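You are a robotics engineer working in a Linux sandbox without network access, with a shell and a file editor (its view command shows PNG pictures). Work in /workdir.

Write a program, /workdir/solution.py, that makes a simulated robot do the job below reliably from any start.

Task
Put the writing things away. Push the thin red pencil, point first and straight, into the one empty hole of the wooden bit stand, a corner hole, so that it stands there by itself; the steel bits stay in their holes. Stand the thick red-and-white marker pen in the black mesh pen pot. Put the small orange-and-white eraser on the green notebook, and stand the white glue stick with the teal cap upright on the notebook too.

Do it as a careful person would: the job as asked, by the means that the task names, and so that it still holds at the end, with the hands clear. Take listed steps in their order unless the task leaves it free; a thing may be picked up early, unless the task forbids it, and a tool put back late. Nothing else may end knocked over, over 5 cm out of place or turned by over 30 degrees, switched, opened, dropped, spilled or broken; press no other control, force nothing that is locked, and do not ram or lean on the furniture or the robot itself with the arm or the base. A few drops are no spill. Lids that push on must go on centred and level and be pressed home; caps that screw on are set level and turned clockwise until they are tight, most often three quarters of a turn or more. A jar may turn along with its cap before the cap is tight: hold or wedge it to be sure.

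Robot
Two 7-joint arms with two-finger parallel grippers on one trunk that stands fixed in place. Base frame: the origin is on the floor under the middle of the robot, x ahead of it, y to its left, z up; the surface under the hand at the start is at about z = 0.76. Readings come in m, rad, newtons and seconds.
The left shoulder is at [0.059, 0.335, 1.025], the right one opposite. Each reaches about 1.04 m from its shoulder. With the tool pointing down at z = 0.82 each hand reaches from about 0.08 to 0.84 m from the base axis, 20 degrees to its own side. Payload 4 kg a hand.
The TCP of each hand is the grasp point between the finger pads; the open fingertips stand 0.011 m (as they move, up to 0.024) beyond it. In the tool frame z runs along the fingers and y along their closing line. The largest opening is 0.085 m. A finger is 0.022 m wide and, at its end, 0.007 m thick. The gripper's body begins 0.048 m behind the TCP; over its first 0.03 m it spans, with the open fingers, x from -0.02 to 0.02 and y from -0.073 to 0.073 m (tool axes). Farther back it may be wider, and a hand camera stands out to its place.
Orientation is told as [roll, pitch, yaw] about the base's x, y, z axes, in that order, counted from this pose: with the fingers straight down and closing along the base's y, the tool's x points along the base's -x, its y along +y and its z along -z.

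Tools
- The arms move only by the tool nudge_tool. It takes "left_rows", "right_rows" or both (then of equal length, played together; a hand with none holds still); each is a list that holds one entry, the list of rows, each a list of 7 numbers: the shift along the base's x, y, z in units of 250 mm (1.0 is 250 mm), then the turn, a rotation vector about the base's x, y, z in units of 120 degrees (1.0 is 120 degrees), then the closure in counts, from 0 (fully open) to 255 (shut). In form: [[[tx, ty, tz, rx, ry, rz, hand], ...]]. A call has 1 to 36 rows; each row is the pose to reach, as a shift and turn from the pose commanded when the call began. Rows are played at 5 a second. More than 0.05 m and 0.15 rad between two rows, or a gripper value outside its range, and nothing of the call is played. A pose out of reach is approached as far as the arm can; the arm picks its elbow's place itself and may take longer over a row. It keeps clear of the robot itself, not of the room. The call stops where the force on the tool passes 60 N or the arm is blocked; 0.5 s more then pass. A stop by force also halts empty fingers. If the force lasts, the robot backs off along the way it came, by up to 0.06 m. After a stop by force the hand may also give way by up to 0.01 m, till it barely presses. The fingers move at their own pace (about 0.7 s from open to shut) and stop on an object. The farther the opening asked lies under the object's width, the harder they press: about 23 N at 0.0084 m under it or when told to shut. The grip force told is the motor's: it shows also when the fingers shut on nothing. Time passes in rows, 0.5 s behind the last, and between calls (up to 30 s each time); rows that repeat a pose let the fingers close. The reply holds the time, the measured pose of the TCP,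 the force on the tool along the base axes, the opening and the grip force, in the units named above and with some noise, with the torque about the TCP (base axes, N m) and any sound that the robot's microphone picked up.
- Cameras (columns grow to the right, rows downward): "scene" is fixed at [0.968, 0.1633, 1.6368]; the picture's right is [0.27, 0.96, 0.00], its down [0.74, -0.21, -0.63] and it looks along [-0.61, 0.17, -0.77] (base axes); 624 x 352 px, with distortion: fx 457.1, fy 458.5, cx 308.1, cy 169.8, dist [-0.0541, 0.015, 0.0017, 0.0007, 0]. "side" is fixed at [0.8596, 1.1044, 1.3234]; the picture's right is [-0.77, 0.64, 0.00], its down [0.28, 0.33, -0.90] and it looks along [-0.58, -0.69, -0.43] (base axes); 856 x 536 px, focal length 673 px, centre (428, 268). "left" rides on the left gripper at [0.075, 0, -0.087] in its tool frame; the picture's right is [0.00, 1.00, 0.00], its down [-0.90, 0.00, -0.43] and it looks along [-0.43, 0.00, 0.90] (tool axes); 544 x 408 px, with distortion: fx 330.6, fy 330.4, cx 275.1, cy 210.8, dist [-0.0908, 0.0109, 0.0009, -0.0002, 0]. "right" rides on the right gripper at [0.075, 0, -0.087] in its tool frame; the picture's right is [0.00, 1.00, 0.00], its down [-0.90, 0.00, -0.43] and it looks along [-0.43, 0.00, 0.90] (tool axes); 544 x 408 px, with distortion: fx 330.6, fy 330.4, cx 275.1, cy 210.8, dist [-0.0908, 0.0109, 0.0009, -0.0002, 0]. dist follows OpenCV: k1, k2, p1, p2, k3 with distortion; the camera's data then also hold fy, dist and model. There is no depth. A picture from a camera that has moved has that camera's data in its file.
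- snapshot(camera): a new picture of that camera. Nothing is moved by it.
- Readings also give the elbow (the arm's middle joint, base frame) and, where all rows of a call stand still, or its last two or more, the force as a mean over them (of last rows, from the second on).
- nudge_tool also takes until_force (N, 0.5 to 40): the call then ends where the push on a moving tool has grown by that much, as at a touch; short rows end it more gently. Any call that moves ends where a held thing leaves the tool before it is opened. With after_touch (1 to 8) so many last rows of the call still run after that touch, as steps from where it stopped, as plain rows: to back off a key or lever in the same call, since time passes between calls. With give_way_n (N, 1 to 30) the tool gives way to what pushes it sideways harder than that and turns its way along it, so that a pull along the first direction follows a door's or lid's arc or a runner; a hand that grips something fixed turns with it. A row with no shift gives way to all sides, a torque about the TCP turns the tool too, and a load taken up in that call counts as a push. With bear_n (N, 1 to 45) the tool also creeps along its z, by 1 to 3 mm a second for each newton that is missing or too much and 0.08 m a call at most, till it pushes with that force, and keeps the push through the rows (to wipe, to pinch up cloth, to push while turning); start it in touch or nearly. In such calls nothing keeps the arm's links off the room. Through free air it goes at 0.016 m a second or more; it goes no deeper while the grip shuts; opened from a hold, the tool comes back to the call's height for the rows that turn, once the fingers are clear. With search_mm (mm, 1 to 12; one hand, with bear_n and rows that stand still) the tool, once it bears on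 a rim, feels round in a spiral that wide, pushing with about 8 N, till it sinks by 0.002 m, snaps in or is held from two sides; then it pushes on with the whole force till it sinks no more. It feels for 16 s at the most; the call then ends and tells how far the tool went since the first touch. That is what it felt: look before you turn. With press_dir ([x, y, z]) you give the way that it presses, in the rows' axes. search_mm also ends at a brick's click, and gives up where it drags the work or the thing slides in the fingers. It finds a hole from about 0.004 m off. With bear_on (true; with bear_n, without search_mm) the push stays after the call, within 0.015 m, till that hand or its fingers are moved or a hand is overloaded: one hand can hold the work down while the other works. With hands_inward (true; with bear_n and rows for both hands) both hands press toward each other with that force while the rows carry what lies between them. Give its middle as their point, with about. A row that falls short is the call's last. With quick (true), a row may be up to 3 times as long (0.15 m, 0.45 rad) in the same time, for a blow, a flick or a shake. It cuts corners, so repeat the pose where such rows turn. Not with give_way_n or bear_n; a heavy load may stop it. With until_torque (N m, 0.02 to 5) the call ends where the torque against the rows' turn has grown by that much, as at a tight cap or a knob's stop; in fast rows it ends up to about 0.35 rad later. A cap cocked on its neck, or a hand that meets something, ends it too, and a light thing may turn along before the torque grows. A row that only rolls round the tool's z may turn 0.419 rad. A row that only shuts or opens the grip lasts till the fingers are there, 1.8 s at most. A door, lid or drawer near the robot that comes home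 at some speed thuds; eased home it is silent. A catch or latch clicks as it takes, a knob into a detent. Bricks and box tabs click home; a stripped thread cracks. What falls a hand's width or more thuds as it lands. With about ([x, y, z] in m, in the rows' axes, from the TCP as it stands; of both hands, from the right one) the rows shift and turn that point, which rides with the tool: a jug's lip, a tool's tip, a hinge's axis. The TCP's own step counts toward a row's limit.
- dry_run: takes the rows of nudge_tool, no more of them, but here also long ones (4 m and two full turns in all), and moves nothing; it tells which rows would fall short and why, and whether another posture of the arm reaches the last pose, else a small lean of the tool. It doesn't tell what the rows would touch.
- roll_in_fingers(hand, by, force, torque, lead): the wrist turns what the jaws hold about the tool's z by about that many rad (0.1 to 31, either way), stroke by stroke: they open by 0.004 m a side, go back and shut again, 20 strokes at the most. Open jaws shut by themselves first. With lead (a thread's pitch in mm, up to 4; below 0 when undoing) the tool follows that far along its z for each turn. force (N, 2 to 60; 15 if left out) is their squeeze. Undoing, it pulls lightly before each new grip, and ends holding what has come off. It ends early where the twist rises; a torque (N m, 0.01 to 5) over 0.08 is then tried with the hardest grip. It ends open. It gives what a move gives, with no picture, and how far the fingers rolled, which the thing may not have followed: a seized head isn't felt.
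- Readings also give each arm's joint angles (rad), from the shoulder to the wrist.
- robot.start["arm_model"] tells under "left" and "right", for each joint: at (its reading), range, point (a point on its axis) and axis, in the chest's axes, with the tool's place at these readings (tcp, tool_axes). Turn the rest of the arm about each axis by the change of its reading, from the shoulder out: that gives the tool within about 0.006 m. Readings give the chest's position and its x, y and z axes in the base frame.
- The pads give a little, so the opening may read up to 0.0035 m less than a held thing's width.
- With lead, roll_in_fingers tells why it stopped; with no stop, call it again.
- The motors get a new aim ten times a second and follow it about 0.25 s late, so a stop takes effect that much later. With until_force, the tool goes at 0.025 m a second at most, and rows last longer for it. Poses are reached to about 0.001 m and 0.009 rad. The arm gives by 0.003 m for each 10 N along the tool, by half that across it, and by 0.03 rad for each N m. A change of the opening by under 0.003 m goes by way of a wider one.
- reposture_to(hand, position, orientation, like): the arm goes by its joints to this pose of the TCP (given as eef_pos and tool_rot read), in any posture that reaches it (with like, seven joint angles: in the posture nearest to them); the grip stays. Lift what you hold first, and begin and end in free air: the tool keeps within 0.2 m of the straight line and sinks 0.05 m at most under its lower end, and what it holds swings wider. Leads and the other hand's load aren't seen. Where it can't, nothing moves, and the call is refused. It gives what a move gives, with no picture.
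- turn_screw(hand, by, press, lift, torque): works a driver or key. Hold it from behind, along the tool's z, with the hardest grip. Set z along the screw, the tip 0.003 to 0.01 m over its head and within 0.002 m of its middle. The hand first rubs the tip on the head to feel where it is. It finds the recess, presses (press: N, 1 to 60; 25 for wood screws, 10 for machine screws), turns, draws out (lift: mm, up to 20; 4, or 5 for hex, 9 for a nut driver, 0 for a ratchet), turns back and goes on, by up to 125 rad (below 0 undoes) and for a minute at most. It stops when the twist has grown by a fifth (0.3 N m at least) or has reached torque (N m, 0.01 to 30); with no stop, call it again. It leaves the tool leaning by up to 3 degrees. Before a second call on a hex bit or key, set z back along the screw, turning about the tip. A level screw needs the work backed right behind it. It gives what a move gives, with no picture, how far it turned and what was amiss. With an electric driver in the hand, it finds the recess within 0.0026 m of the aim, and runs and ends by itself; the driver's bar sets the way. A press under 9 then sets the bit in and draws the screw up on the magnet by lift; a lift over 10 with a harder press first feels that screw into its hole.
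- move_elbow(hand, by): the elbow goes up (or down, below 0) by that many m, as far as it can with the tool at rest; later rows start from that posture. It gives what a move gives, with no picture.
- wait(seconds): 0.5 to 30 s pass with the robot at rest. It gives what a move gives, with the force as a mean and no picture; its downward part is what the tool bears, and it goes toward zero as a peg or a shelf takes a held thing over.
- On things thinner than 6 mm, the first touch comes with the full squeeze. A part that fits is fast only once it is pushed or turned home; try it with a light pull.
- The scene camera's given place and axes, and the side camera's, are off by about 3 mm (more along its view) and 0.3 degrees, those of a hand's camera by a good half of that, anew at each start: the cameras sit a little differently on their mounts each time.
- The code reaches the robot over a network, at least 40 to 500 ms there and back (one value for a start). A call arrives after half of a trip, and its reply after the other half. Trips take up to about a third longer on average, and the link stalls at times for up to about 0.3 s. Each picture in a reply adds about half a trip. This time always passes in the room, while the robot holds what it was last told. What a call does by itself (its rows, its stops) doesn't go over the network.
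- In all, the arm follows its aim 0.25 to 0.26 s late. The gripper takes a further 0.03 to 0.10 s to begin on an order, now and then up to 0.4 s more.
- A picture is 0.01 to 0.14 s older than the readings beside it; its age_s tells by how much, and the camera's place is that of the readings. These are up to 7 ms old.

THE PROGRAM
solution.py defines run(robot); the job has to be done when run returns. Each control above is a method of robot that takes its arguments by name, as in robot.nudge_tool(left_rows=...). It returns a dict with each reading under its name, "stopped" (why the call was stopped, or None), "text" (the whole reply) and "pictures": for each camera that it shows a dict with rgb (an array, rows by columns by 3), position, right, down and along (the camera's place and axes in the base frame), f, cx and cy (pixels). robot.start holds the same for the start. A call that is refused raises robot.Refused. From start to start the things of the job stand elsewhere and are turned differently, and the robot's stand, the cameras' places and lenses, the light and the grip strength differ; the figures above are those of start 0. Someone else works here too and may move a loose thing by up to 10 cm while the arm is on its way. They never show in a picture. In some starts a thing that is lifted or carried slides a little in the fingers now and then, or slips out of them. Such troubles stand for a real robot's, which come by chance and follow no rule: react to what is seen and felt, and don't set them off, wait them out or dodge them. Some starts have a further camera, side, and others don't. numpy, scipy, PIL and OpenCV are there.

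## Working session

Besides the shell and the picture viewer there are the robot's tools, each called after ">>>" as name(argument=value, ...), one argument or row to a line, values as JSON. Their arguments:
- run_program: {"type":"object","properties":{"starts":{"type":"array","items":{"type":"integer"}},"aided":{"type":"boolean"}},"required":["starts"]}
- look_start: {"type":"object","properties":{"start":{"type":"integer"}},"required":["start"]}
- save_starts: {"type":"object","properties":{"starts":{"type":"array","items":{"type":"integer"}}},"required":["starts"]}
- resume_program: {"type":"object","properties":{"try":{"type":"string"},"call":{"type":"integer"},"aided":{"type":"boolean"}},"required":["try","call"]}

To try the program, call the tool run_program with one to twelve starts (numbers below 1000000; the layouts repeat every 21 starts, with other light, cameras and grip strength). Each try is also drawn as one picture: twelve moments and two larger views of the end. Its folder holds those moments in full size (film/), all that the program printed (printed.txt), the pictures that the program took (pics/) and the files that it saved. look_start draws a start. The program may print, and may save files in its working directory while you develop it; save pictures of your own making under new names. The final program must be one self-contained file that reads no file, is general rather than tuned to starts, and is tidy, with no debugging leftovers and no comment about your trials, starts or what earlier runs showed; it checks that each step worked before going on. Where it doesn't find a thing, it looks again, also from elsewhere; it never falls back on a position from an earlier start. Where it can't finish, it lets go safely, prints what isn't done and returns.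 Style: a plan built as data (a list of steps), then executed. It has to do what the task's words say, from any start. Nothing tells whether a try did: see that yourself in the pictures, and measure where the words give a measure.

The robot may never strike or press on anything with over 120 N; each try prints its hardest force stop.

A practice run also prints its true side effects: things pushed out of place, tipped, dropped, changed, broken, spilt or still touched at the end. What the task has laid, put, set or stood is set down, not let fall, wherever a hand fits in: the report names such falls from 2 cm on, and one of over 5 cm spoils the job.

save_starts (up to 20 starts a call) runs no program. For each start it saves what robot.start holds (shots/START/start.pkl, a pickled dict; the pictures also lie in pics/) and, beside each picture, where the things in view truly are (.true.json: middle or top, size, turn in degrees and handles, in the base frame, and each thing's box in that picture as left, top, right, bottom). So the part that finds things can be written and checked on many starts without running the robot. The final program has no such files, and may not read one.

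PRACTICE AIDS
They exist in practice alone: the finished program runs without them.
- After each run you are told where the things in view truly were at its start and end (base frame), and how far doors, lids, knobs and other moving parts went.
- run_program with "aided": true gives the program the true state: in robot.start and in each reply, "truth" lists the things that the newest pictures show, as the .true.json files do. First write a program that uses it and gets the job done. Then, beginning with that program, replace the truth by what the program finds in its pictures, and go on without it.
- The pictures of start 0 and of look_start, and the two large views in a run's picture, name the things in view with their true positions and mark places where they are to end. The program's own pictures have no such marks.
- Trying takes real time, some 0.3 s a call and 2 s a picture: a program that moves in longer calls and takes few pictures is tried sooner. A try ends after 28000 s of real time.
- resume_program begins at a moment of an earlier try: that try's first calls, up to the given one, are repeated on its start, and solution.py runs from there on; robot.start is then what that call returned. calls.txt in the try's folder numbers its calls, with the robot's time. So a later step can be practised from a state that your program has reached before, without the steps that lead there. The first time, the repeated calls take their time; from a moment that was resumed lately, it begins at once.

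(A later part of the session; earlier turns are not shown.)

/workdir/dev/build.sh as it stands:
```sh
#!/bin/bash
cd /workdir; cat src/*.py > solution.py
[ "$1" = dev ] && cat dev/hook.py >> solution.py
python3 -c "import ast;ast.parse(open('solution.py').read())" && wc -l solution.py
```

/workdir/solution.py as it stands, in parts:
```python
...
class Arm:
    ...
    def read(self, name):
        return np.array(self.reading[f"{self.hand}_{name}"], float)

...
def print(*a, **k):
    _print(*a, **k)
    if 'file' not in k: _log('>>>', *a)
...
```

```bash
cd /workdir && grep -n "repos\|fall short" runs/062_start*/log.txt | cut -c1-200; sed -n '/glue 0.9/,$p' runs/062_start236/log.txt | tail -45 | cut -c1-200 | grep -v "see \|best_"; cp -r src dev/src_062; cat src/10_things.py src/20_vision.py
```

```text
runs/062_start2/log.txt:10:#1 t8.0 repos l n0 p[0.3898 0.2437 1.1137] y180 t0 w0.0854 f[-0.7 0.7 -0.3] q[0.0 1.6 0.0 1.5 2.9]
runs/062_start236/log.txt:25:#11 t29.4 repos l n0 p[0.3664 0.5210 1.1570] y-89 t0 w0.0335 f[0.7 -0.2 0.3] q[-0.0 1.4 0.0 1.7 2.1]
runs/062_start236/log.txt:192:#112 t194.9 repos l n0 p[0.3328 0.0971 1.1555] y45 t-0 w0.0507 f[-0.8 0.6 1.5] q[-0.0 1.4 -0.0 1.6 -1.5]
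runs/062_start47/log.txt:160:#91 t148.1 repos l n0 p[0.3425 0.1060 1.1559] y-30 t-0 w0.0507 f[0.1 -0.7 0.0] q[-0.1 1.4 0.0 1.6 -0.2]
runs/062_start54/log.txt:25:#11 t27.6 repos l n0 p[0.3231 0.5758 1.1541] y-90 t0 w0.0346 f[-0.7 0.5 0.0] q[-0.0 1.4 0.0 1.6 2.3]
#105 t178.4 nudge l n1 p[0.5194 0.7649 0.8043] y67 t17 w0.042 f[0.0 0.2 -0.2] q[0.5 1.5 -0.4 0.6 -0.2]
#106 t180.4 nudge l n6 p[0.5106 0.7427 0.9122] y67 t17 w0.042 f[0.2 0.9 -0.4] q[0.6 1.4 -0.3 0.8 -0.2]
#107 snap left
      TRUTH eraser [0.505 0.719 0.990] -> [0.520 0.766 0.779] yaw -114.0->-113.0 tilt 0 z [0.773, 0.785]
#109 t186.8 nudge l n18 p[0.2917 0.1319 1.0124] y45 t-0 w0.0507 f[-0.1 0.7 0.3] q[1.7 2.0 -0.3 1.3 -1.0]
#110 snap left
#111 t190.0 nudge l n7 p[0.3325 0.0967 1.1554] y45 t-0 w0.0507 f[0.7 0.4 -0.1] q[1.6 1.4 -0.3 1.7 -1.1]
#112 t194.9 repos l n0 p[0.3328 0.0971 1.1555] y45 t-0 w0.0507 f[-0.8 0.6 1.5] q[-0.0 1.4 -0.0 1.6 -1.5]
#114 t198.2 nudge l n9 p[0.2987 0.1413 0.8925] y45 t0 w0.0507 f[-1.2 0.8 -0.2] q[-0.0 2.2 0.0 0.7 -1.5]
#115 snap left
#116 t202.6 nudge l n13 uf p[0.2997 0.1440 0.8367] y45 t0 w0.0507 f[0.2 -0.8 -0.4] q[-0.0 2.3 0.0 0.5 -1.5]
#117 t204.0 nudge l n1 p[0.2997 0.1440 0.8370] y45 t0 w0.0244 f[-0.2 -0.5 0.6] q[-0.0 2.3 0.0 0.5 -1.5]
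#118 t205.6 nudge l n4 p[0.3000 0.1437 0.8765] y45 t0 w0.0244 f[0.5 -1.2 -0.7] q[-0.0 2.2 0.0 0.7 -1.5]
#120 t211.7 nudge l n19 p[0.5092 0.6929 1.0504] y-8 t0 w0.0244 f[-1.1 0.7 -0.3] q[0.5 0.9 -0.3 1.6 1.0]
#121 snap left
      TRUTH glue [0.300 0.142 0.808] -> [0.508 0.693 1.022] yaw 18.0->-34.0 tilt 0 z [0.974, 1.071]
#123 t215.1 nudge l n7 p[0.5035 0.6717 0.8999] y-9 t0 w0.0244 f[0.9 0.7 -0.8] q[0.5 1.3 -0.3 1.2 1.0]
#124 t219.0 nudge l n20 uf p[0.5024 0.6705 0.8496] y-9 t0 w0.0244 f[-0.9 0.1 -0.8] q[0.4 1.4 -0.4 1.0 1.1] STOP stopped in row 16 (left hand): the force on the tool changed by as much as was asked; th
#125 t220.2 nudge l n1 p[0.5024 0.6705 0.8495] y-9 t0 w0.0444 f[-0.1 0.1 0.1] q[0.4 1.4 -0.4 1.0 1.1]
#126 t222.2 nudge l n6 p[0.5005 0.6704 0.9600] y-9 t0 w0.0444 f[0.4 -0.1 0.0] q[0.5 1.2 -0.3 1.3 1.0]
#127 snap left
      TRUTH glue [0.508 0.693 1.022] -> [0.501 0.670 0.821] yaw -34.0->-35.0 tilt 0 z [0.773, 0.87]
#129 t226.2 nudge l n10 p[0.2297 0.7817 1.0548] y-60 t-0 w0.0444 f[-0.9 0.0 -0.7] q[0.3 1.3 -0.1 1.4 2.4]
#130 snap scene
#131 snap side
    find_in_hole 0.92 lean [-0.030 0.007] err [4 -2 0] cpu 0.0
    find_in_pot 0.84 [0.00 -0.03 -1.00] err [5 -3 1] cpu 0.1


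# ---------------------------------------------------------------- the things

@dataclass(frozen=True)
class Kind:
    """Size and looks of a thing. Its own x runs along its length; z points up or,
    on a round thing, toward the camera. A patch is (colour, wanted, weight, points)."""
    size: tuple
    round: bool = False
    key: str = ""           # the colour by which it is first noticed ...
    key_x: float = 0.0      # ... and where along its length that colour lies
    patches: tuple = ()
    sway: float = 0.0       # how far its top may lean out when it stands
    stances: tuple = ((0, 0.0),)        # its x level (0), up (1) or down (-1), and how much that is expected
    bars: tuple = (0.76, 0.65, 0.65)    # scores that settle a close look: anywhere, where sighted, where seen well


def barrel(start, end, radius, count):
    """Points on the near side of a round thing."""
    return np.array([[x, radius * np.sin(a), radius * np.cos(a)]
                     for x in np.linspace(start, end, count) for a in (-0.75, 0.0, 0.75)])


def hoops(places, radius):
    """Points all round a round thing."""
    return np.array([[x, radius * np.sin(a), radius * np.cos(a)] for x in places for a in np.arange(6) * np.pi / 3])


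def flanks(start, end, offset, count):
    return grid(np.linspace(start, end, count), (-offset, offset), (0.0,))


def outline(start, end, half_width, heights, count=5):
    """Points round a rectangle."""
    sides = grid(np.linspace(start, end, count), (-half_width, half_width), heights)
    return np.vstack([sides, grid((start, end), (-half_width / 3, half_width / 3), heights)])


def eraser_kind(width, height):
    side, top = width / 2, (height / 2,)
    tip = np.vstack([grid((0.016, 0.022, 0.028), (-side, side), top), grid((0.031,), (-side / 2, 0.0, side / 2), top)])
    return Kind((0.062, width, height), False, "orange", -0.012, (
        ("bright orange", True, 3.0, outline(-0.028, 0.0065, side - 0.002, top, 5)),
        ("white", True, 2.0, outline(0.013, 0.028, side - 0.003, top, 3)),
        ("orange", False, 1.5, outline(-0.043, 0.024, 0.022, (0.0,), 5)),
        ("edge", True, 1.5, tip)), bars=(0.82, 0.78, 0.7))


HOLES = grid((-0.048, -0.024, 0.0, 0.024, 0.048), (-0.013, 0.013), (0.0095,))
CORNER_HOLES = HOLES[np.abs(HOLES[:, 0]) > 0.04]
HOLE_DEPTH = 0.009
BIT_HEIGHT = 0.016          # above the stand
PAINT_END = 0.0714          # from the pencil's middle toward its point
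PAINT_LENGTH = 0.136
POT_FLOOR = 0.005

KINDS = {
    "pencil": Kind((0.172, 0.0076, 0.0076), True, "red", 0.0, (
        ("red", True, 3.0, barrel(-0.055, 0.066, 0.003, 9)),
        ("red", True, 1.0, np.vstack([barrel(-0.061, -0.058, 0.003, 2), barrel(0.0695, 0.0725, 0.003, 2)])),
        ("red", False, 1.0, np.vstack([barrel(-0.068, -0.065, 0.003, 2), barrel(0.0765, 0.0795, 0.002, 2)])),
        ("red", False, 1.5, flanks(-0.055, 0.066, 0.008, 7)),
        ("white", True, 0.4, barrel(-0.074, -0.066, 0.002, 3)),
        ("pink", True, 0.3, barrel(-0.083, -0.080, 0.002, 2)),
        ("tan", True, 0.4, barrel(0.077, 0.083, 0.001, 3))), 0.008),
    "marker": Kind((0.135, 0.018, 0.018), True, "red", 0.043, (
        ("red", True, 3.0, np.vstack([barrel(0.021, 0.064, 0.0085, 4), hoops((0.05, 0.06), 0.007)])),
        ("white", True, 2.0, barrel(-0.056, 0.014, 0.008, 6)),
        ("red", True, 0.5, barrel(-0.065, -0.063, 0.005, 2)),
        ("red", False, 1.0, np.vstack([flanks(0.022, 0.064, 0.015, 4), flanks(0.076, 0.082, 0.003, 2)])),
        ("white", False, 0.3, flanks(-0.05, 0.01, 0.014, 4))), 0.045, ((0, 0.0), (1, -0.1), (-1, -0.1))),
    "glue": Kind((0.097, 0.025, 0.025), True, "teal", 0.036, (
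        ("teal", True, 3.0, np.vstack([barrel(0.016, 0.045, 0.0115, 4), flanks(0.018, 0.045, 0.010, 3),
                                       grid((0.047,), (0.0,), (-0.009, 0.0))])),
        ("teal", False, 1.5, np.vstack([flanks(0.018, 0.045, 0.018, 4), grid((0.055,), (-0.006, 0.006), (-0.016,))])),
        ("white", True, 0.8, np.vstack([barrel(-0.024, 0.008, 0.011, 4), barrel(-0.045, -0.040, 0.011, 2)])),
        ("white", False, 0.2, flanks(-0.044, 0.0, 0.018, 4))), 0.0, ((0, 0.0), (1, 0.1))),
    "eraser": eraser_kind(0.022, 0.012),
    "notebook": Kind((0.21, 0.15, 0.013), False, "green", 0.0, (
        ("green", True, 2.0, outline(-0.100, 0.100, 0.068, (0.0065,), 7)),
        ("green", True, 1.0, grid(np.linspace(-0.08, 0.08, 5), (-0.045, 0.0, 0.045), (0.0065,))),
        ("green", False, 1.0, outline(-0.117, 0.117, 0.087, (0.0,), 7)))),
    "stand": Kind((0.128, 0.056, 0.019), False, "wood", 0.0, (
        ("wood", True, 2.0, outline(-0.061, 0.061, 0.0255, (0.0095,), 9)),
        ("wood", True, 1.0, grid((-0.058, -0.036, -0.012, 0.012, 0.036, 0.058), (-0.013, 0.0, 0.013), (0.0095,))),
        ("wood", False, 2.0, outline(-0.080, 0.080, 0.044, (0.0,), 7)),
        ("wood", False, 0.3, HOLES))),
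    "pot": Kind((0.098, 0.08, 0.08), True, bars=(0.45, 0.33, 0.25)),
}
ERASER_ON_EDGE = replace(eraser_kind(0.012, 0.022), bars=(0.9, 0.87, 0.8))
PENCIL_IN_HOLE = replace(KINDS["pencil"], patches=(
    ("red", True, 3.0, barrel(-0.058, 0.045, 0.0016, 9)),
    ("red", True, 0.7, barrel(-0.059, -0.054, 0.0016, 2)),
    ("red", False, 1.0, barrel(-0.069, -0.065, 0.002, 2)),
    ("red", False, 1.5, flanks(-0.055, 0.066, 0.007, 7)),
    ("pink", True, 0.5, barrel(-0.083, -0.079, 0.0016, 2))))
MARKER_IN_POT = replace(KINDS["marker"], patches=(     # its barrel is in shadow or behind the mesh
    ("red", True, 3.0, barrel(0.023, 0.063, 0.0085, 6)),
    ("white", True, 0.6, barrel(-0.056, 0.014, 0.008, 6)),
    ("red", True, 0.3, barrel(-0.066, -0.063, 0.005, 2)),
    ("red", False, 1.5, barrel(-0.05, 0.012, 0.004, 6)),
    ("red", False, 1.0, np.vstack([flanks(0.022, 0.064, 0.015, 4), flanks(0.078, 0.084, 0.003, 2)]))))


@dataclass
class Thing:
    """Where a thing is: its middle and the direction of its length."""
    name: str
    centre: np.ndarray
    axis: np.ndarray
    score: float = 1.0
    on_edge: bool = False

    @property
    def kind(self):
        return ERASER_ON_EDGE if self.on_edge else KINDS[self.name]

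    @property
    def yaw(self):
        return float(np.arctan2(self.axis[1], self.axis[0]))

    @property
    def upright(self):
        return abs(self.axis[2]) > 0.7

    @property
    def slope(self):
        """The sine of its lean, if it is upright."""
        return float(np.hypot(*self.axis[:2]))

    @property
    def height(self):
        return self.kind.size[0 if self.upright else 2]

    @property
    def top(self):
        return self.centre[2] + self.height / 2

    @property
    def foot(self):
        return self.centre[2] - self.height / 2

    @property
    def frame(self):
        """Axes of a thing that lies flat, as columns."""
        return np.column_stack([self.axis, np.cross(UP, self.axis), UP])

    def point(self, local):
        return self.centre + np.asarray(local) @ self.frame.T

    def agrees(self, other):
        return apart(self.centre, other.centre) < 0.012 and self.axis @ other.axis > 0.95

    def inset(self, points):
        """How far points lie inside the outline of a thing that lies flat."""
        local = (np.asarray(points) - self.centre) @ self.frame
        return (np.array(self.kind.size[:2]) / 2 - np.abs(local[..., :2])).min(-1)


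def in_hole(thing):
    return thing.name == "pencil" and thing.upright


def outline_of(thing):
    """Points spread over a thing, to tell how much of it a picture shows."""
    length, width, _ = thing.kind.size
    spine = thing.centre + np.linspace(-0.5, 0.5, 7)[:, None] * length * thing.axis
    sides = np.array([[1, 0, 0], [0, 1, 0]]) if thing.upright else thing.frame.T[1:2]
    return np.vstack([spine + way * width / 2 * side for side in sides for way in (-1, 1)])


# ---------------------------------------------------------------- seeing

FOUND = 0.62    # a fit this good counts as a sighting
UNSEEN = 0.55   # what a hidden point adds to a fit


def colour_maps(rgb):
    """For each colour name, and for "edge", how much each pixel looks like it (0 to 1)."""
    rgb = rgb.astype(np.float32) / 255
    hue, sat, value = cv2.split(cv2.cvtColor(rgb, cv2.COLOR_RGB2HSV))
    contrast = cv2.morphologyEx(cv2.GaussianBlur(rgb, (0, 0), 1.0), cv2.MORPH_GRADIENT, np.ones((5, 5))).max(2)
    hue = (hue + 60) % 360 - 60
    coloured = ramp(sat * value, 0.05, 0.11)

    def hues(low, high, soft):
        return ramp(hue, low - soft, low + soft) * ramp(hue, high + soft, high - soft) * coloured

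    lit = ramp(value, 0.22, 0.36)
    maps = {
        "red": hues(-16, 14, 3) * ramp(sat, 0.38, 0.58),
        "pink": hues(-16, 17, 4) * ramp(sat, 0.18, 0.32) * lit,
        "orange": hues(11.5, 38, 2) * ramp(sat - 0.14 * ramp(hue, 17, 29), 0.26, 0.42) * ramp(value, 0.26, 0.46),
        "tan": hues(20, 46, 4) * ramp(sat, 0.22, 0.40) * lit,
        "wood": hues(22, 42, 4) * ramp(sat, 0.22, 0.34) * ramp(sat, 0.82, 0.70) * ramp(value, 0.28, 0.44),
        "green": hues(85, 145, 8) * ramp(sat, 0.18, 0.30),
        "teal": hues(155, 195, 6) * ramp(sat, 0.25, 0.42),
        "white": ramp(sat, 0.38, 0.24) * ramp(value, 0.15, 0.85),
        "edge": ramp(contrast, 0.06, 0.2),
    }
    maps["bright orange"] = maps["orange"] * ramp(value, 0.48, 0.68)
    return {name: image.astype(np.float32) for name, image in maps.items()}


def sample(image, pixels):
    """The image's values at pixel positions of any shape."""
    flat = np.clip(pixels, -9, 9999).reshape(-1, 2).astype(np.float32)
    padded = np.resize(flat, (len(flat) // 1024 + 1, 1024, 2))
    values = cv2.remap(image, padded, None, cv2.INTER_LINEAR, borderMode=cv2.BORDER_CONSTANT)
    return values.reshape(-1)[:len(flat)].reshape(pixels.shape[:-1])


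class View:
    """A picture with its camera. `covered` lists corner sets of what blocks the view."""

    def __init__(self, picture, covered=()):
        self.rgb = np.asarray(picture["rgb"], np.uint8)
        self.eye = np.array(picture["position"], float)
        self.axes = np.array([picture[key] for key in ("right", "down", "along")], float)
        self.focal = np.array([picture["f"], picture.get("fy", picture["f"])], float)
        self.middle = np.array([picture["cx"], picture["cy"]], float)
        self.dist = np.array(picture.get("dist", np.zeros(5)), float)
        self.colour = colour_maps(self.rgb)
        self.shade = np.log(self.rgb.astype(np.float32).mean(2) + 12)
        self.open = np.ones(self.rgb.shape[:2], np.float32)
        for corners in covered:
            hull = cv2.convexHull(np.round(self.project(corners, limit=9.0)).astype(np.int32))
            cv2.fillConvexPoly(self.open, hull, 0.0)

    def project(self, points, limit=1.3):
        local = (np.asarray(points) - self.eye) @ self.axes.T
        depth = np.maximum(local[..., 2], 1e-3)
        x, y = np.clip(local[..., 0] / depth, -limit, limit), np.clip(local[..., 1] / depth, -limit, limit)
        k1, k2, p1, p2 = self.dist[:4]
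        r2 = np.minimum(x * x + y * y, 2.0)
        scale = 1 + r2 * (k1 + k2 * r2)
        u = x * scale + 2 * p1 * x * y + p2 * (r2 + 2 * x * x)
        v = y * scale + 2 * p2 * x * y + p1 * (r2 + 2 * y * y)
        return np.stack([u, v], -1) * self.focal + self.middle

    def rays(self, pixels):
        matrix = np.array([[self.focal[0], 0, self.middle[0]], [0, self.focal[1], self.middle[1]], [0, 0, 1]])
        flat = cv2.undistortPoints(np.array(pixels, float).reshape(-1, 1, 2), matrix, self.dist)[:, 0]
        return unit(np.column_stack([flat, np.ones(len(flat))]) @ self.axes)

    def on_plane(self, pixels, z):
        rays = self.rays(pixels)
        return self.eye + rays * ((z - self.eye[2]) / np.minimum(rays[:, 2:], -1e-3))

    def shows(self, points):
        """The share of these points that is in the picture and not covered."""
        return float(sample(self.open, self.project(points)).mean())

    def match(self, kind, centres, axes, tops=UP):
        """How well the picture agrees (0 to 1) with a thing of this kind at each of many poses."""
        end_on = 0.0
        if kind.round:
            tops = self.eye - centres
            tops = tops - axes * (tops * axes).sum(-1, keepdims=True)
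            end_on = ramp(np.linalg.norm(tops, axis=-1), 0.06, 0.025)
        tops = unit(np.broadcast_to(tops, centres.shape))
        frames = np.stack([axes, np.cross(tops, axes), tops], 1)
        total = 0.0
        for colour, wanted, weight, points in kind.patches:
            pixels = self.project(centres[:, None] + points @ frames)
            value, seen = sample(self.colour[colour], pixels), sample(self.open, pixels)
            agreement = (seen * (value if wanted else 1 - value) + (1 - seen) * UNSEEN).mean(1)
            if colour != kind.key:
                agreement += end_on * (UNSEEN - agreement)
            total = total + weight * np.log(0.1 + 0.9 * agreement)
        return np.exp(total / sum(patch[2] for patch in kind.patches))


def climb(score, start, steps, shrinks=5):
    """Pattern search for the best parameters; `score` rates many sets at once."""
    best, moves = np.array(start, float), grid(*[(0, -1, 1)] * len(steps)) * steps
    for _ in range(40):
        scores = score(best + moves)
        index = int(np.argmax(scores))
        best = best + moves[index]
        if index == 0:
            moves, shrinks = moves / 2, shrinks - 1
            if shrinks == 0:
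                break
    return best, float(scores[index])


def in_workspace(points):
    return (points[..., 0] > 0.15) & (points[..., 0] < 1.2) & (np.abs(points[..., 1]) < 1.2)


def find(view, name, support=TABLE, upright=0, near=None, within=0.15, avoid=(), on_edge=False):
    """The best fit of a thing that rests at the height `support`, or None. It lies level, or
    stands with its x pointing up (`upright` 1) or down (-1). `near` is an earlier fit; a rod is
    taken to have stayed there unless another place is clearly better."""
    kind = ERASER_ON_EDGE if on_edge else KINDS[name]
    z = support + kind.size[0 if upright else 2] / 2
    mask = (view.colour[kind.key] * view.open > 0.5).astype(np.uint8)
    _, labels, stats, _ = cv2.connectedComponentsWithStats(mask)
    if len(rows) < 4:
        return None
    seeds = view.on_plane(np.column_stack([columns, rows]), z + upright * kind.key_x)
    pixel_area = (np.linalg.norm(seeds - view.eye, axis=1) / view.focal[0]) ** 2
    keep = in_workspace(seeds) & (stats[labels[rows, columns], cv2.CC_STAT_AREA] * pixel_area < 0.06)
    if near:
        keep &= np.linalg.norm(seeds[:, :2] - near.centre[:2], axis=1) < within + abs(kind.key_x)
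    for place in avoid:
        keep &= np.linalg.norm(seeds[:, :2] - place[:2], axis=1) > kind.size[0] / 2
    if not keep.any():
        return None
    cell = max(0.005, kind.size[1] / 5)
    seeds = seeds[keep]
    seeds = seeds[np.unique(np.round(seeds[:, :2] / cell), axis=0, return_index=True)[1], :2]
    seeds = seeds[::len(seeds) // 700 + 1]
    if near and not kind.round:     # its middle may be hidden
        seeds = np.vstack([seeds, near.centre[:2] + disc(3.7 * cell, cell / 2)])
    yaws = [0.0] if upright else np.linspace(-np.pi, np.pi, 60 if name == "pencil" else 24, endpoint=False)

    def poses(params):
        axes = np.tile(upright * UP, (len(params), 1)) if upright else level(params[:, 2])
        return np.column_stack([params[:, :2], np.full(len(params), z)]), axes

    def score(params):
        return view.match(kind, *poses(params))

    def fit_from(guess):
        params, quality = climb(score, guess, [0.004, 0.004, 0.06])
        return Thing(name, *(value[0] for value in poses(params[None])), quality, on_edge)

    guesses = np.column_stack([np.repeat(seeds, len(yaws), 0), np.tile(yaws, len(seeds))])
    if not upright:
        guesses[:, :2] -= kind.key_x * level(guesses[:, 2])[:, :2]
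    scores = score(guesses)
    fits = []
    for _ in range(4):
        guess = guesses[np.argmax(scores)]
        fits.append(fit_from(guess))
        alike = np.linalg.norm(guesses[:, :2] - guess[:2], axis=1) < 0.03
        scores[alike & (np.abs(wrap(guesses[:, 2] - guess[2])) < 0.8)] = 0.0
    if not near or not kind.round:
        return max(fits, key=lambda fit: fit.score)
    fits.append(fit_from([*near.centre[:2], near.yaw]))
    return max(fits, key=lambda fit: fit.score + 0.06 * fit.agrees(near))
```

```bash
cd /workdir && cat src/25_pot.py src/26_stand.py src/28_hand.py
```

```text
def ring_strength(view, xs, ys, z, radius):
    """For each place of a grid, how clearly a level ring of this radius shows round it."""
    cell = xs[1] - xs[0]
    plane = np.stack([*np.meshgrid(xs, ys, indexing="ij"), np.full((len(xs), len(ys)), z)], -1)
    pixels = view.project(plane)
    shade = cv2.GaussianBlur(sample(cv2.GaussianBlur(view.shade, (0, 0), 0.7), pixels), (0, 0), 0.6)
    dull = 1 - np.max([view.colour[name] for name in ("red", "orange", "wood", "green", "teal")], axis=0)
    seen = cv2.erode(sample(view.open, pixels), np.ones((5, 5)))
    along_x, along_y = np.gradient(shade)
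    weight = seen * sample(dull, pixels) / (along_x ** 2 + along_y ** 2 + 0.035 ** 2)
    offsets = np.arange(-int(radius / cell) - 4, int(radius / cell) + 5) * cell
    dx, dy = np.meshgrid(offsets, offsets, indexing="ij")
    ring = np.exp(-0.5 * ((np.hypot(dx, dy) - radius) / 0.0018) ** 2)
    ring, turn = ring / ring.sum(), 2 * np.arctan2(dy, dx)
    return (cv2.filter2D((along_x ** 2 - along_y ** 2) * weight, -1, ring * np.cos(turn), borderType=0)
            + cv2.filter2D(2 * along_x * along_y * weight, -1, ring * np.sin(turn), borderType=0))


def find_pot(views, near=None, within=0.15, avoid=()):
    """The black pot hardly differs from the table; its rim and its foot show as rings."""
    height, cell = KINDS["pot"].size[0], 0.002
    if near:
        xs, ys = (np.arange(c - within - 0.05, c + within + 0.05, cell) for c in near.centre[:2])
    else:
        xs, ys = np.arange(0.15, 1.1, cell), np.arange(-0.9, 1.1, cell)
    total = 0.0
    for view in views:
        rim = ring_strength(view, xs, ys, TABLE + height - 0.002, 0.0385)
        foot = ring_strength(view, xs, ys, TABLE + 0.003, 0.036)
        slack = np.ones((3, 3) if len(views) == 1 else (5, 5))
        strength = np.maximum(0.7 * rim + 0.3 * cv2.dilate(foot, np.ones((3, 3))), 0)
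        total = total + cv2.GaussianBlur(cv2.dilate(strength, slack), (0, 0), 1.0)
    for place in avoid:
        total[np.hypot(xs[:, None] - place[0], ys - place[1]) < 0.04] = 0.0
    i, j = np.unravel_index(np.argmax(total), total.shape)
    return Thing("pot", np.array([xs[i], ys[j], TABLE + height / 2]), UP, float(total[i, j]))


def circle(radius, count=12):
    return radius * level(np.linspace(-np.pi, np.pi, count, endpoint=False))


def disc(radius, step):
    """Points of a square grid within a circle."""
    points = step * grid(*[np.arange(-int(radius / step), int(radius / step) + 1)] * 2)
    return points[np.hypot(*points.T) <= radius]


def fit_holes(view, stand):
    """The stand placed more exactly by its pattern of holes; the score says how clear that is."""
    shade = cv2.GaussianBlur(view.shade, (0, 0), 1.0)
    inner = np.vstack([circle(0.0025, 6), [0.003 * UP, 0.006 * UP]])

    def score(params):
        along = level(params[:, 2])
        frames = np.stack([along, np.cross(UP, along), np.broadcast_to(UP, along.shape)], 1)
        centres = np.column_stack([params[:, :2], np.full(len(params), stand.centre[2])])
        holes = (centres[:, None] + HOLES @ frames)[:, :, None]
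        around = view.project(holes + circle(0.009, 8))
        contrast = np.median(sample(shade, around), -1) - sample(shade, view.project(holes + inner)).mean(-1)
        seen, wood = sample(view.open, around).min(-1), sample(view.colour["wood"], around).mean(-1)
        return (seen * np.tanh(contrast / 0.5) * wood + (1 - seen) * 0.2).mean(-1)

    shifts = grid(np.arange(-0.03, 0.031, 0.003), np.arange(-0.012, 0.013, 0.003), (-0.06, 0.0, 0.06))
    guesses = np.column_stack([stand.point(shifts * [1, 1, 0])[:, :2], stand.yaw + shifts[:, 2]])
    params, clarity = climb(score, guesses[np.argmax(score(guesses))], [0.001, 0.001, 0.02], shrinks=3)
    return Thing("stand", np.append(params[:2], stand.centre[2]), level(params[2]), clarity)


def emptiness(view, holes):
    """For each hole, how much browner it is inside than around: an empty one shows wood in
    shadow, the others steel."""
    def brownness(offsets):
        pixels = view.project(holes[:, None] + offsets)
        red, blue = (sample(view.rgb[..., channel].astype(np.float32), pixels).sum(1) for channel in (0, 2))
        return (red - blue) / (red + blue + 1)

    inside = np.vstack([circle(0.0012, 6) + z * UP for z in (0.0, 0.002, 0.004)])
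    return brownness(inside) - np.median([brownness(offset[None]) for offset in circle(0.0065, 16)], axis=0)


def centre_hole(view, hole):
    """The middle of the dark disc nearest to where the hole is thought to be, and its contrast."""
    offsets = np.arange(-0.0075, 0.0076, 0.0003)
    places = hole + grid(offsets, offsets, (0.0,))
    inside, outside = (sample(view.shade, view.project(places[:, None] + circle(radius, 24)))
                       for radius in (0.003, 0.005))
    contrast = np.tanh((outside - inside) / 0.5).mean(1)
    return places[np.argmax(contrast)], float(contrast.max())


def shows_lettering(view, eraser):
    """Whether the eraser lies with its printed face up. Glare may make the print darker or lighter."""
    image = view.rgb.astype(np.float32)
    detail = np.linalg.norm(cv2.GaussianBlur(image, (0, 0), 0.9) - cv2.GaussianBlur(image, (0, 0), 2.2), axis=2)
    strip = eraser.point(grid(np.linspace(-0.022, 0.0, 60), np.linspace(-0.002, 0.002, 9), (0.006,)))
    return sample(detail, view.project(strip)).mean() > 2.5


def edge(positions, profile):
    """Where a profile falls most steeply."""
    fall = profile[:-8] - profile[8:]
    return np.average(positions[4:-4], weights=np.maximum(fall - 0.4 * fall.max(), 1e-9))


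def paint_ends(view, centre, axis):
    """Where the rear and the front end of the pencil's paint seem to be, measured from where the
    pencil is thought to be: two distances along it and two beside it (NaN where unseen)."""
    across = unit(np.cross(axis, view.eye - centre))
    image = view.rgb.astype(np.float32) @ np.float32([1, -2, 1])

    def redness(lengths, sides, toward=0.0):
        points = lengths[..., None] * axis + sides[..., None] * across + toward * np.cross(across, axis)
        return sample(image, view.project(centre + points))

    sides, stations = np.arange(-0.012, 0.0121, 0.0001), np.linspace(-0.04, 0.05, 10)
    middles = []
    for station in stations:
        profile = redness(station + np.linspace(-0.005, 0.005, 15)[:, None], sides).mean(0)
        middle = sides[np.argmax(np.convolve(profile, np.ones(75), "same"))]
        borders = [middle + outward * np.arange(0.0017, 0.006, 0.0001) for outward in (-1, 1)]
        middles.append(np.mean([edge(border, np.interp(border, sides, profile)) for border in borders]))
    slope, offset = theilslopes(middles, stations, method="joint")[:2]

    def spine(lengths):
        band = offset + slope * lengths[:, None] + np.linspace(-0.0015, 0.0015, 7)
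        return redness(lengths[:, None], band, 0.0036).mean(1)

    def end_of(inner, outer):
        outward = np.sign(outer - inner)
        lengths = np.arange(inner, outer, 0.0005 * outward)
        last = np.argmax(np.cumsum(ramp(spine(lengths), 12, 32) - 0.5))
        window = lengths[last] + outward * np.arange(-0.0045, 0.0026, 0.0001)
        return edge(window, spine(window)) if 4 < last < len(lengths) - 4 else np.nan

    front = end_of(0.02, 0.12)
    rear = np.nan if np.isnan(front) else end_of(front - 0.122, front - 0.152)
    return np.array([rear, front]), offset + slope * np.array([front - PAINT_LENGTH, front])


def find_standing(views, name, kind, foot, play, lean, ways_up):
    """The best fit of a rod whose foot is within `play` of a place and whose slope is at most `lean`."""
    fits = []
    feet, slopes = disc(play, 0.014), disc(lean, 0.7 * kind.size[1] / kind.size[0])
    guesses = np.array([[*place, *slope] for place in feet for slope in slopes])
    for way_up in ways_up:
        def poses(params):
            axes = unit(np.column_stack([params[:, 2:], np.ones(len(params))]))
            return foot + params[:, :2] @ np.eye(2, 3) + axes * kind.size[0] / 2, way_up * axes

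        def score(params):
            allowed = (np.hypot(*params[:, :2].T) <= play) & (np.hypot(*params[:, 2:].T) <= lean)
            return allowed * np.prod([view.match(kind, *poses(params)) for view in views], 0) ** (1 / len(views))

        steps = kind.size[1] * np.array([0.22, 0.22, 2.0, 2.0])
        params, quality = climb(score, guesses[np.argmax(score(guesses))], steps, shrinks=3)
        fits.append(Thing(name, *(value[0] for value in poses(params[None])), quality))
    return max(fits, key=lambda fit: fit.score)


def find_in_pot(view, place):
    floor = np.append(place[:2], TABLE + POT_FLOOR)
    return find_standing([view], "marker", MARKER_IN_POT, floor, 0.036, 0.7, (1, -1))


def find_in_hole(views, floor):
    return find_standing(views, "pencil", PENCIL_IN_HOLE, floor, 0.007, 0.55, (-1,))


# ---------------------------------------------------------------- the hand

MAX_OPENING = 0.085
PAD_HALF_WIDTH = 0.011
CAMERA = np.array([0.075, 0.0, -0.087])
CLEAR_SIGHT = np.array([-0.2, 0.0, 0.98])


def tool_frame(yaw, tilt):
    """Tool axes (columns) with a level closing line. The camera's side faces `yaw`; with
    `tilt` above 0 the fingers point that way too and the camera is on top."""
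    yaw, tilt = np.broadcast_arrays(yaw, tilt)
    ahead, tilt = level(yaw), tilt[..., None]
    x, z = np.cos(tilt) * ahead + np.sin(tilt) * UP, np.sin(tilt) * ahead - np.cos(tilt) * UP
    return np.stack([x, np.cross(z, x), z], -1)


def fingertip(opening):
    """How far the fingertips stand beyond the TCP."""
    return float(np.interp(opening, [0.0, 0.018, 0.031, 0.045, 0.065, 0.085],
                           [0.0243, 0.0242, 0.0234, 0.0218, 0.0177, 0.011]))


def finger_corners(opening):
    """Corner sets, in the tool frame, of the parts of the fingers that the hand's camera sees."""
    tip, gap = fingertip(opening), opening / 2
    pad = grid((-0.012, 0.012), (gap - 0.001, gap + 0.009), (tip + 0.001, tip - 0.04))
    joint = grid((-0.014, 0.014), (gap, gap + 0.018), (tip - 0.028, tip - 0.06))
    link = np.vstack([grid((-0.015, 0.015), (gap + 0.012, gap + 0.026), (tip - 0.038,)),
                      grid((-0.02, 0.02), (0.004, 0.075), (-0.055,))])
    return [part * [1, side, 1] for part in (pad, joint, link) for side in (-1, 1)]


def hand_balls(opening):
    """Balls (x, y, z, radius) in the tool frame that enclose the hand up to the wrist."""
    tip, gap = fingertip(opening), opening / 2
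    finger = np.array([[0, gap + 0.001, tip - 0.010, 0.010], [0, gap + 0.003, tip - 0.028, 0.012],
                       [0, gap + 0.015, tip - 0.050, 0.016], [0, gap / 2 + 0.034, -0.060, 0.020],
                       [0, gap / 4 + 0.049, -0.066 - gap / 2, 0.012]])
    body = [[0, 0, -0.088, 0.040], [0, 0, -0.130, 0.045], [0, 0, -0.170, 0.055], [0, 0, -0.220, 0.050],
            [0, 0, -0.265, 0.050], [0, 0, -0.310, 0.060], [0.083, 0, -0.100, 0.028], [-0.048, 0, -0.110, 0.030]]
    return np.vstack([finger, finger * [1, -1, 1, 1], body])


def pose_of(position, yaw, tilt):
    """Poses are rows of five numbers: the TCP's place, yaw and tilt."""
    position, yaw, tilt = np.asarray(position, float), np.asarray(yaw, float), np.asarray(tilt, float)
    return np.stack(np.broadcast_arrays(*np.moveaxis(position, -1, 0), yaw, tilt), -1)


def axes_of(poses):
    return tool_frame(poses[..., 3], poses[..., 4])


def pose_with(local, at, yaw, tilt):
    """The pose(s) that bring a point of the tool frame to the place `at`."""
    return pose_of(at - tool_frame(yaw, tilt) @ np.asarray(local, float), yaw, tilt)


def moved(poses, up=0.0, back=0.0, aside=0.0, across=0.0):
    """Poses raised, drawn back along the fingers, or shifted level toward the camera's side
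    or along the closing line."""
    shift = up * UP + axes_of(poses) @ [0.0, across, -back] + aside * level(poses[..., 3])
    return pose_of(poses[..., :3] + shift, poses[..., 3], poses[..., 4])


def looking_at(point, yaw, tilt, distance):
    """The pose(s) from which the hand's camera sees a point clear of the fingers."""
    return pose_with(CAMERA + distance * CLEAR_SIGHT, point, yaw, tilt)


@dataclass
class Load:
    """What a hand holds, in the tool frame. `down` is to point down when it is put away."""
    name: str
    centre: np.ndarray
    axis: np.ndarray
    down: np.ndarray
    width: float
    on_edge: bool = False

    @property
    def endwise(self):
        return abs(self.down @ self.axis) > 0.7

    @property
    def foot(self):
        return self.centre + self.down * KINDS[self.name].size[0 if self.endwise else 2] / 2

    @property
    def tilt(self):
        """The tool's tilt at which it is the right way up."""
        return float(np.arctan2(-self.down[0], self.down[2]))

    def at(self, pose):
        """The thing, as it is with the hand in this pose."""
        axes = axes_of(pose)
        return Thing(self.name, pose[:3] + axes @ self.centre, axes @ self.axis, on_edge=self.on_edge)

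    def balls(self):
        length, width, _ = KINDS[self.name].size
        spine = self.centre + np.linspace(-1, 1, 5)[:, None] * self.axis * (length - width) / 2
        return np.column_stack([spine, np.full(5, width / 2)])

    def corners(self):
        balls = self.balls()
        return (balls[[0, -1], None, :3] + grid(*[(-1, 1)] * 3) * (balls[0, 3] + 0.001)).reshape(-1, 3)
```

```bash
cd /workdir && dev/build.sh && python3 - <<'E'
import ast,re,collections
s=open('solution.py').read()
print('long lines:',[i+1 for i,l in enumerate(s.split('\n')) if len(l)>120])
print('trailing ws:',[i+1 for i,l in enumerate(s.split('\n')) if l!=l.rstrip()])
t=ast.parse(s)
words=collections.Counter(re.findall(r'[A-Za-z_][A-Za-z_0-9]*',s))
names=set()
for n in ast.walk(t):
    if isinstance(n,(ast.FunctionDef,ast.ClassDef)): names.add(n.name)
    if isinstance(n,ast.Name) and isinstance(n.ctx,ast.Store): names.add(n.id)
    if isinstance(n,ast.alias): names.add(n.asname or n.name)
    if isinstance(n,ast.Attribute) and isinstance(n.ctx,ast.Store): names.add(n.attr)
print('single use:',[n for n in names if words[n]<2])
for f in ast.walk(t):
    if isinstance(f,ast.FunctionDef):
        st={n.id for n in ast.walk(f) if isinstance(n,ast.Name) and isinstance(n.ctx,ast.Store)}|{a.arg for a in f.args.args}
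        ld={n.id for n in ast.walk(f) if isinstance(n,ast.Name) and isinstance(n.ctx,ast.Load)}
        u=st-ld-{'_','self'}
        if u: print(f.name,u)
print(re.findall(r'open\(|truth|pickle|imwrite|\.save|start \d|trial',s))
E
cp solution.py dev/cand_063.py
```

```text
1945 solution.py
long lines: []
trailing ws: []
single use: ['run']
hole_spots {'step'}
pot_spots {'step'}
see_hole {'step'}
[]
```

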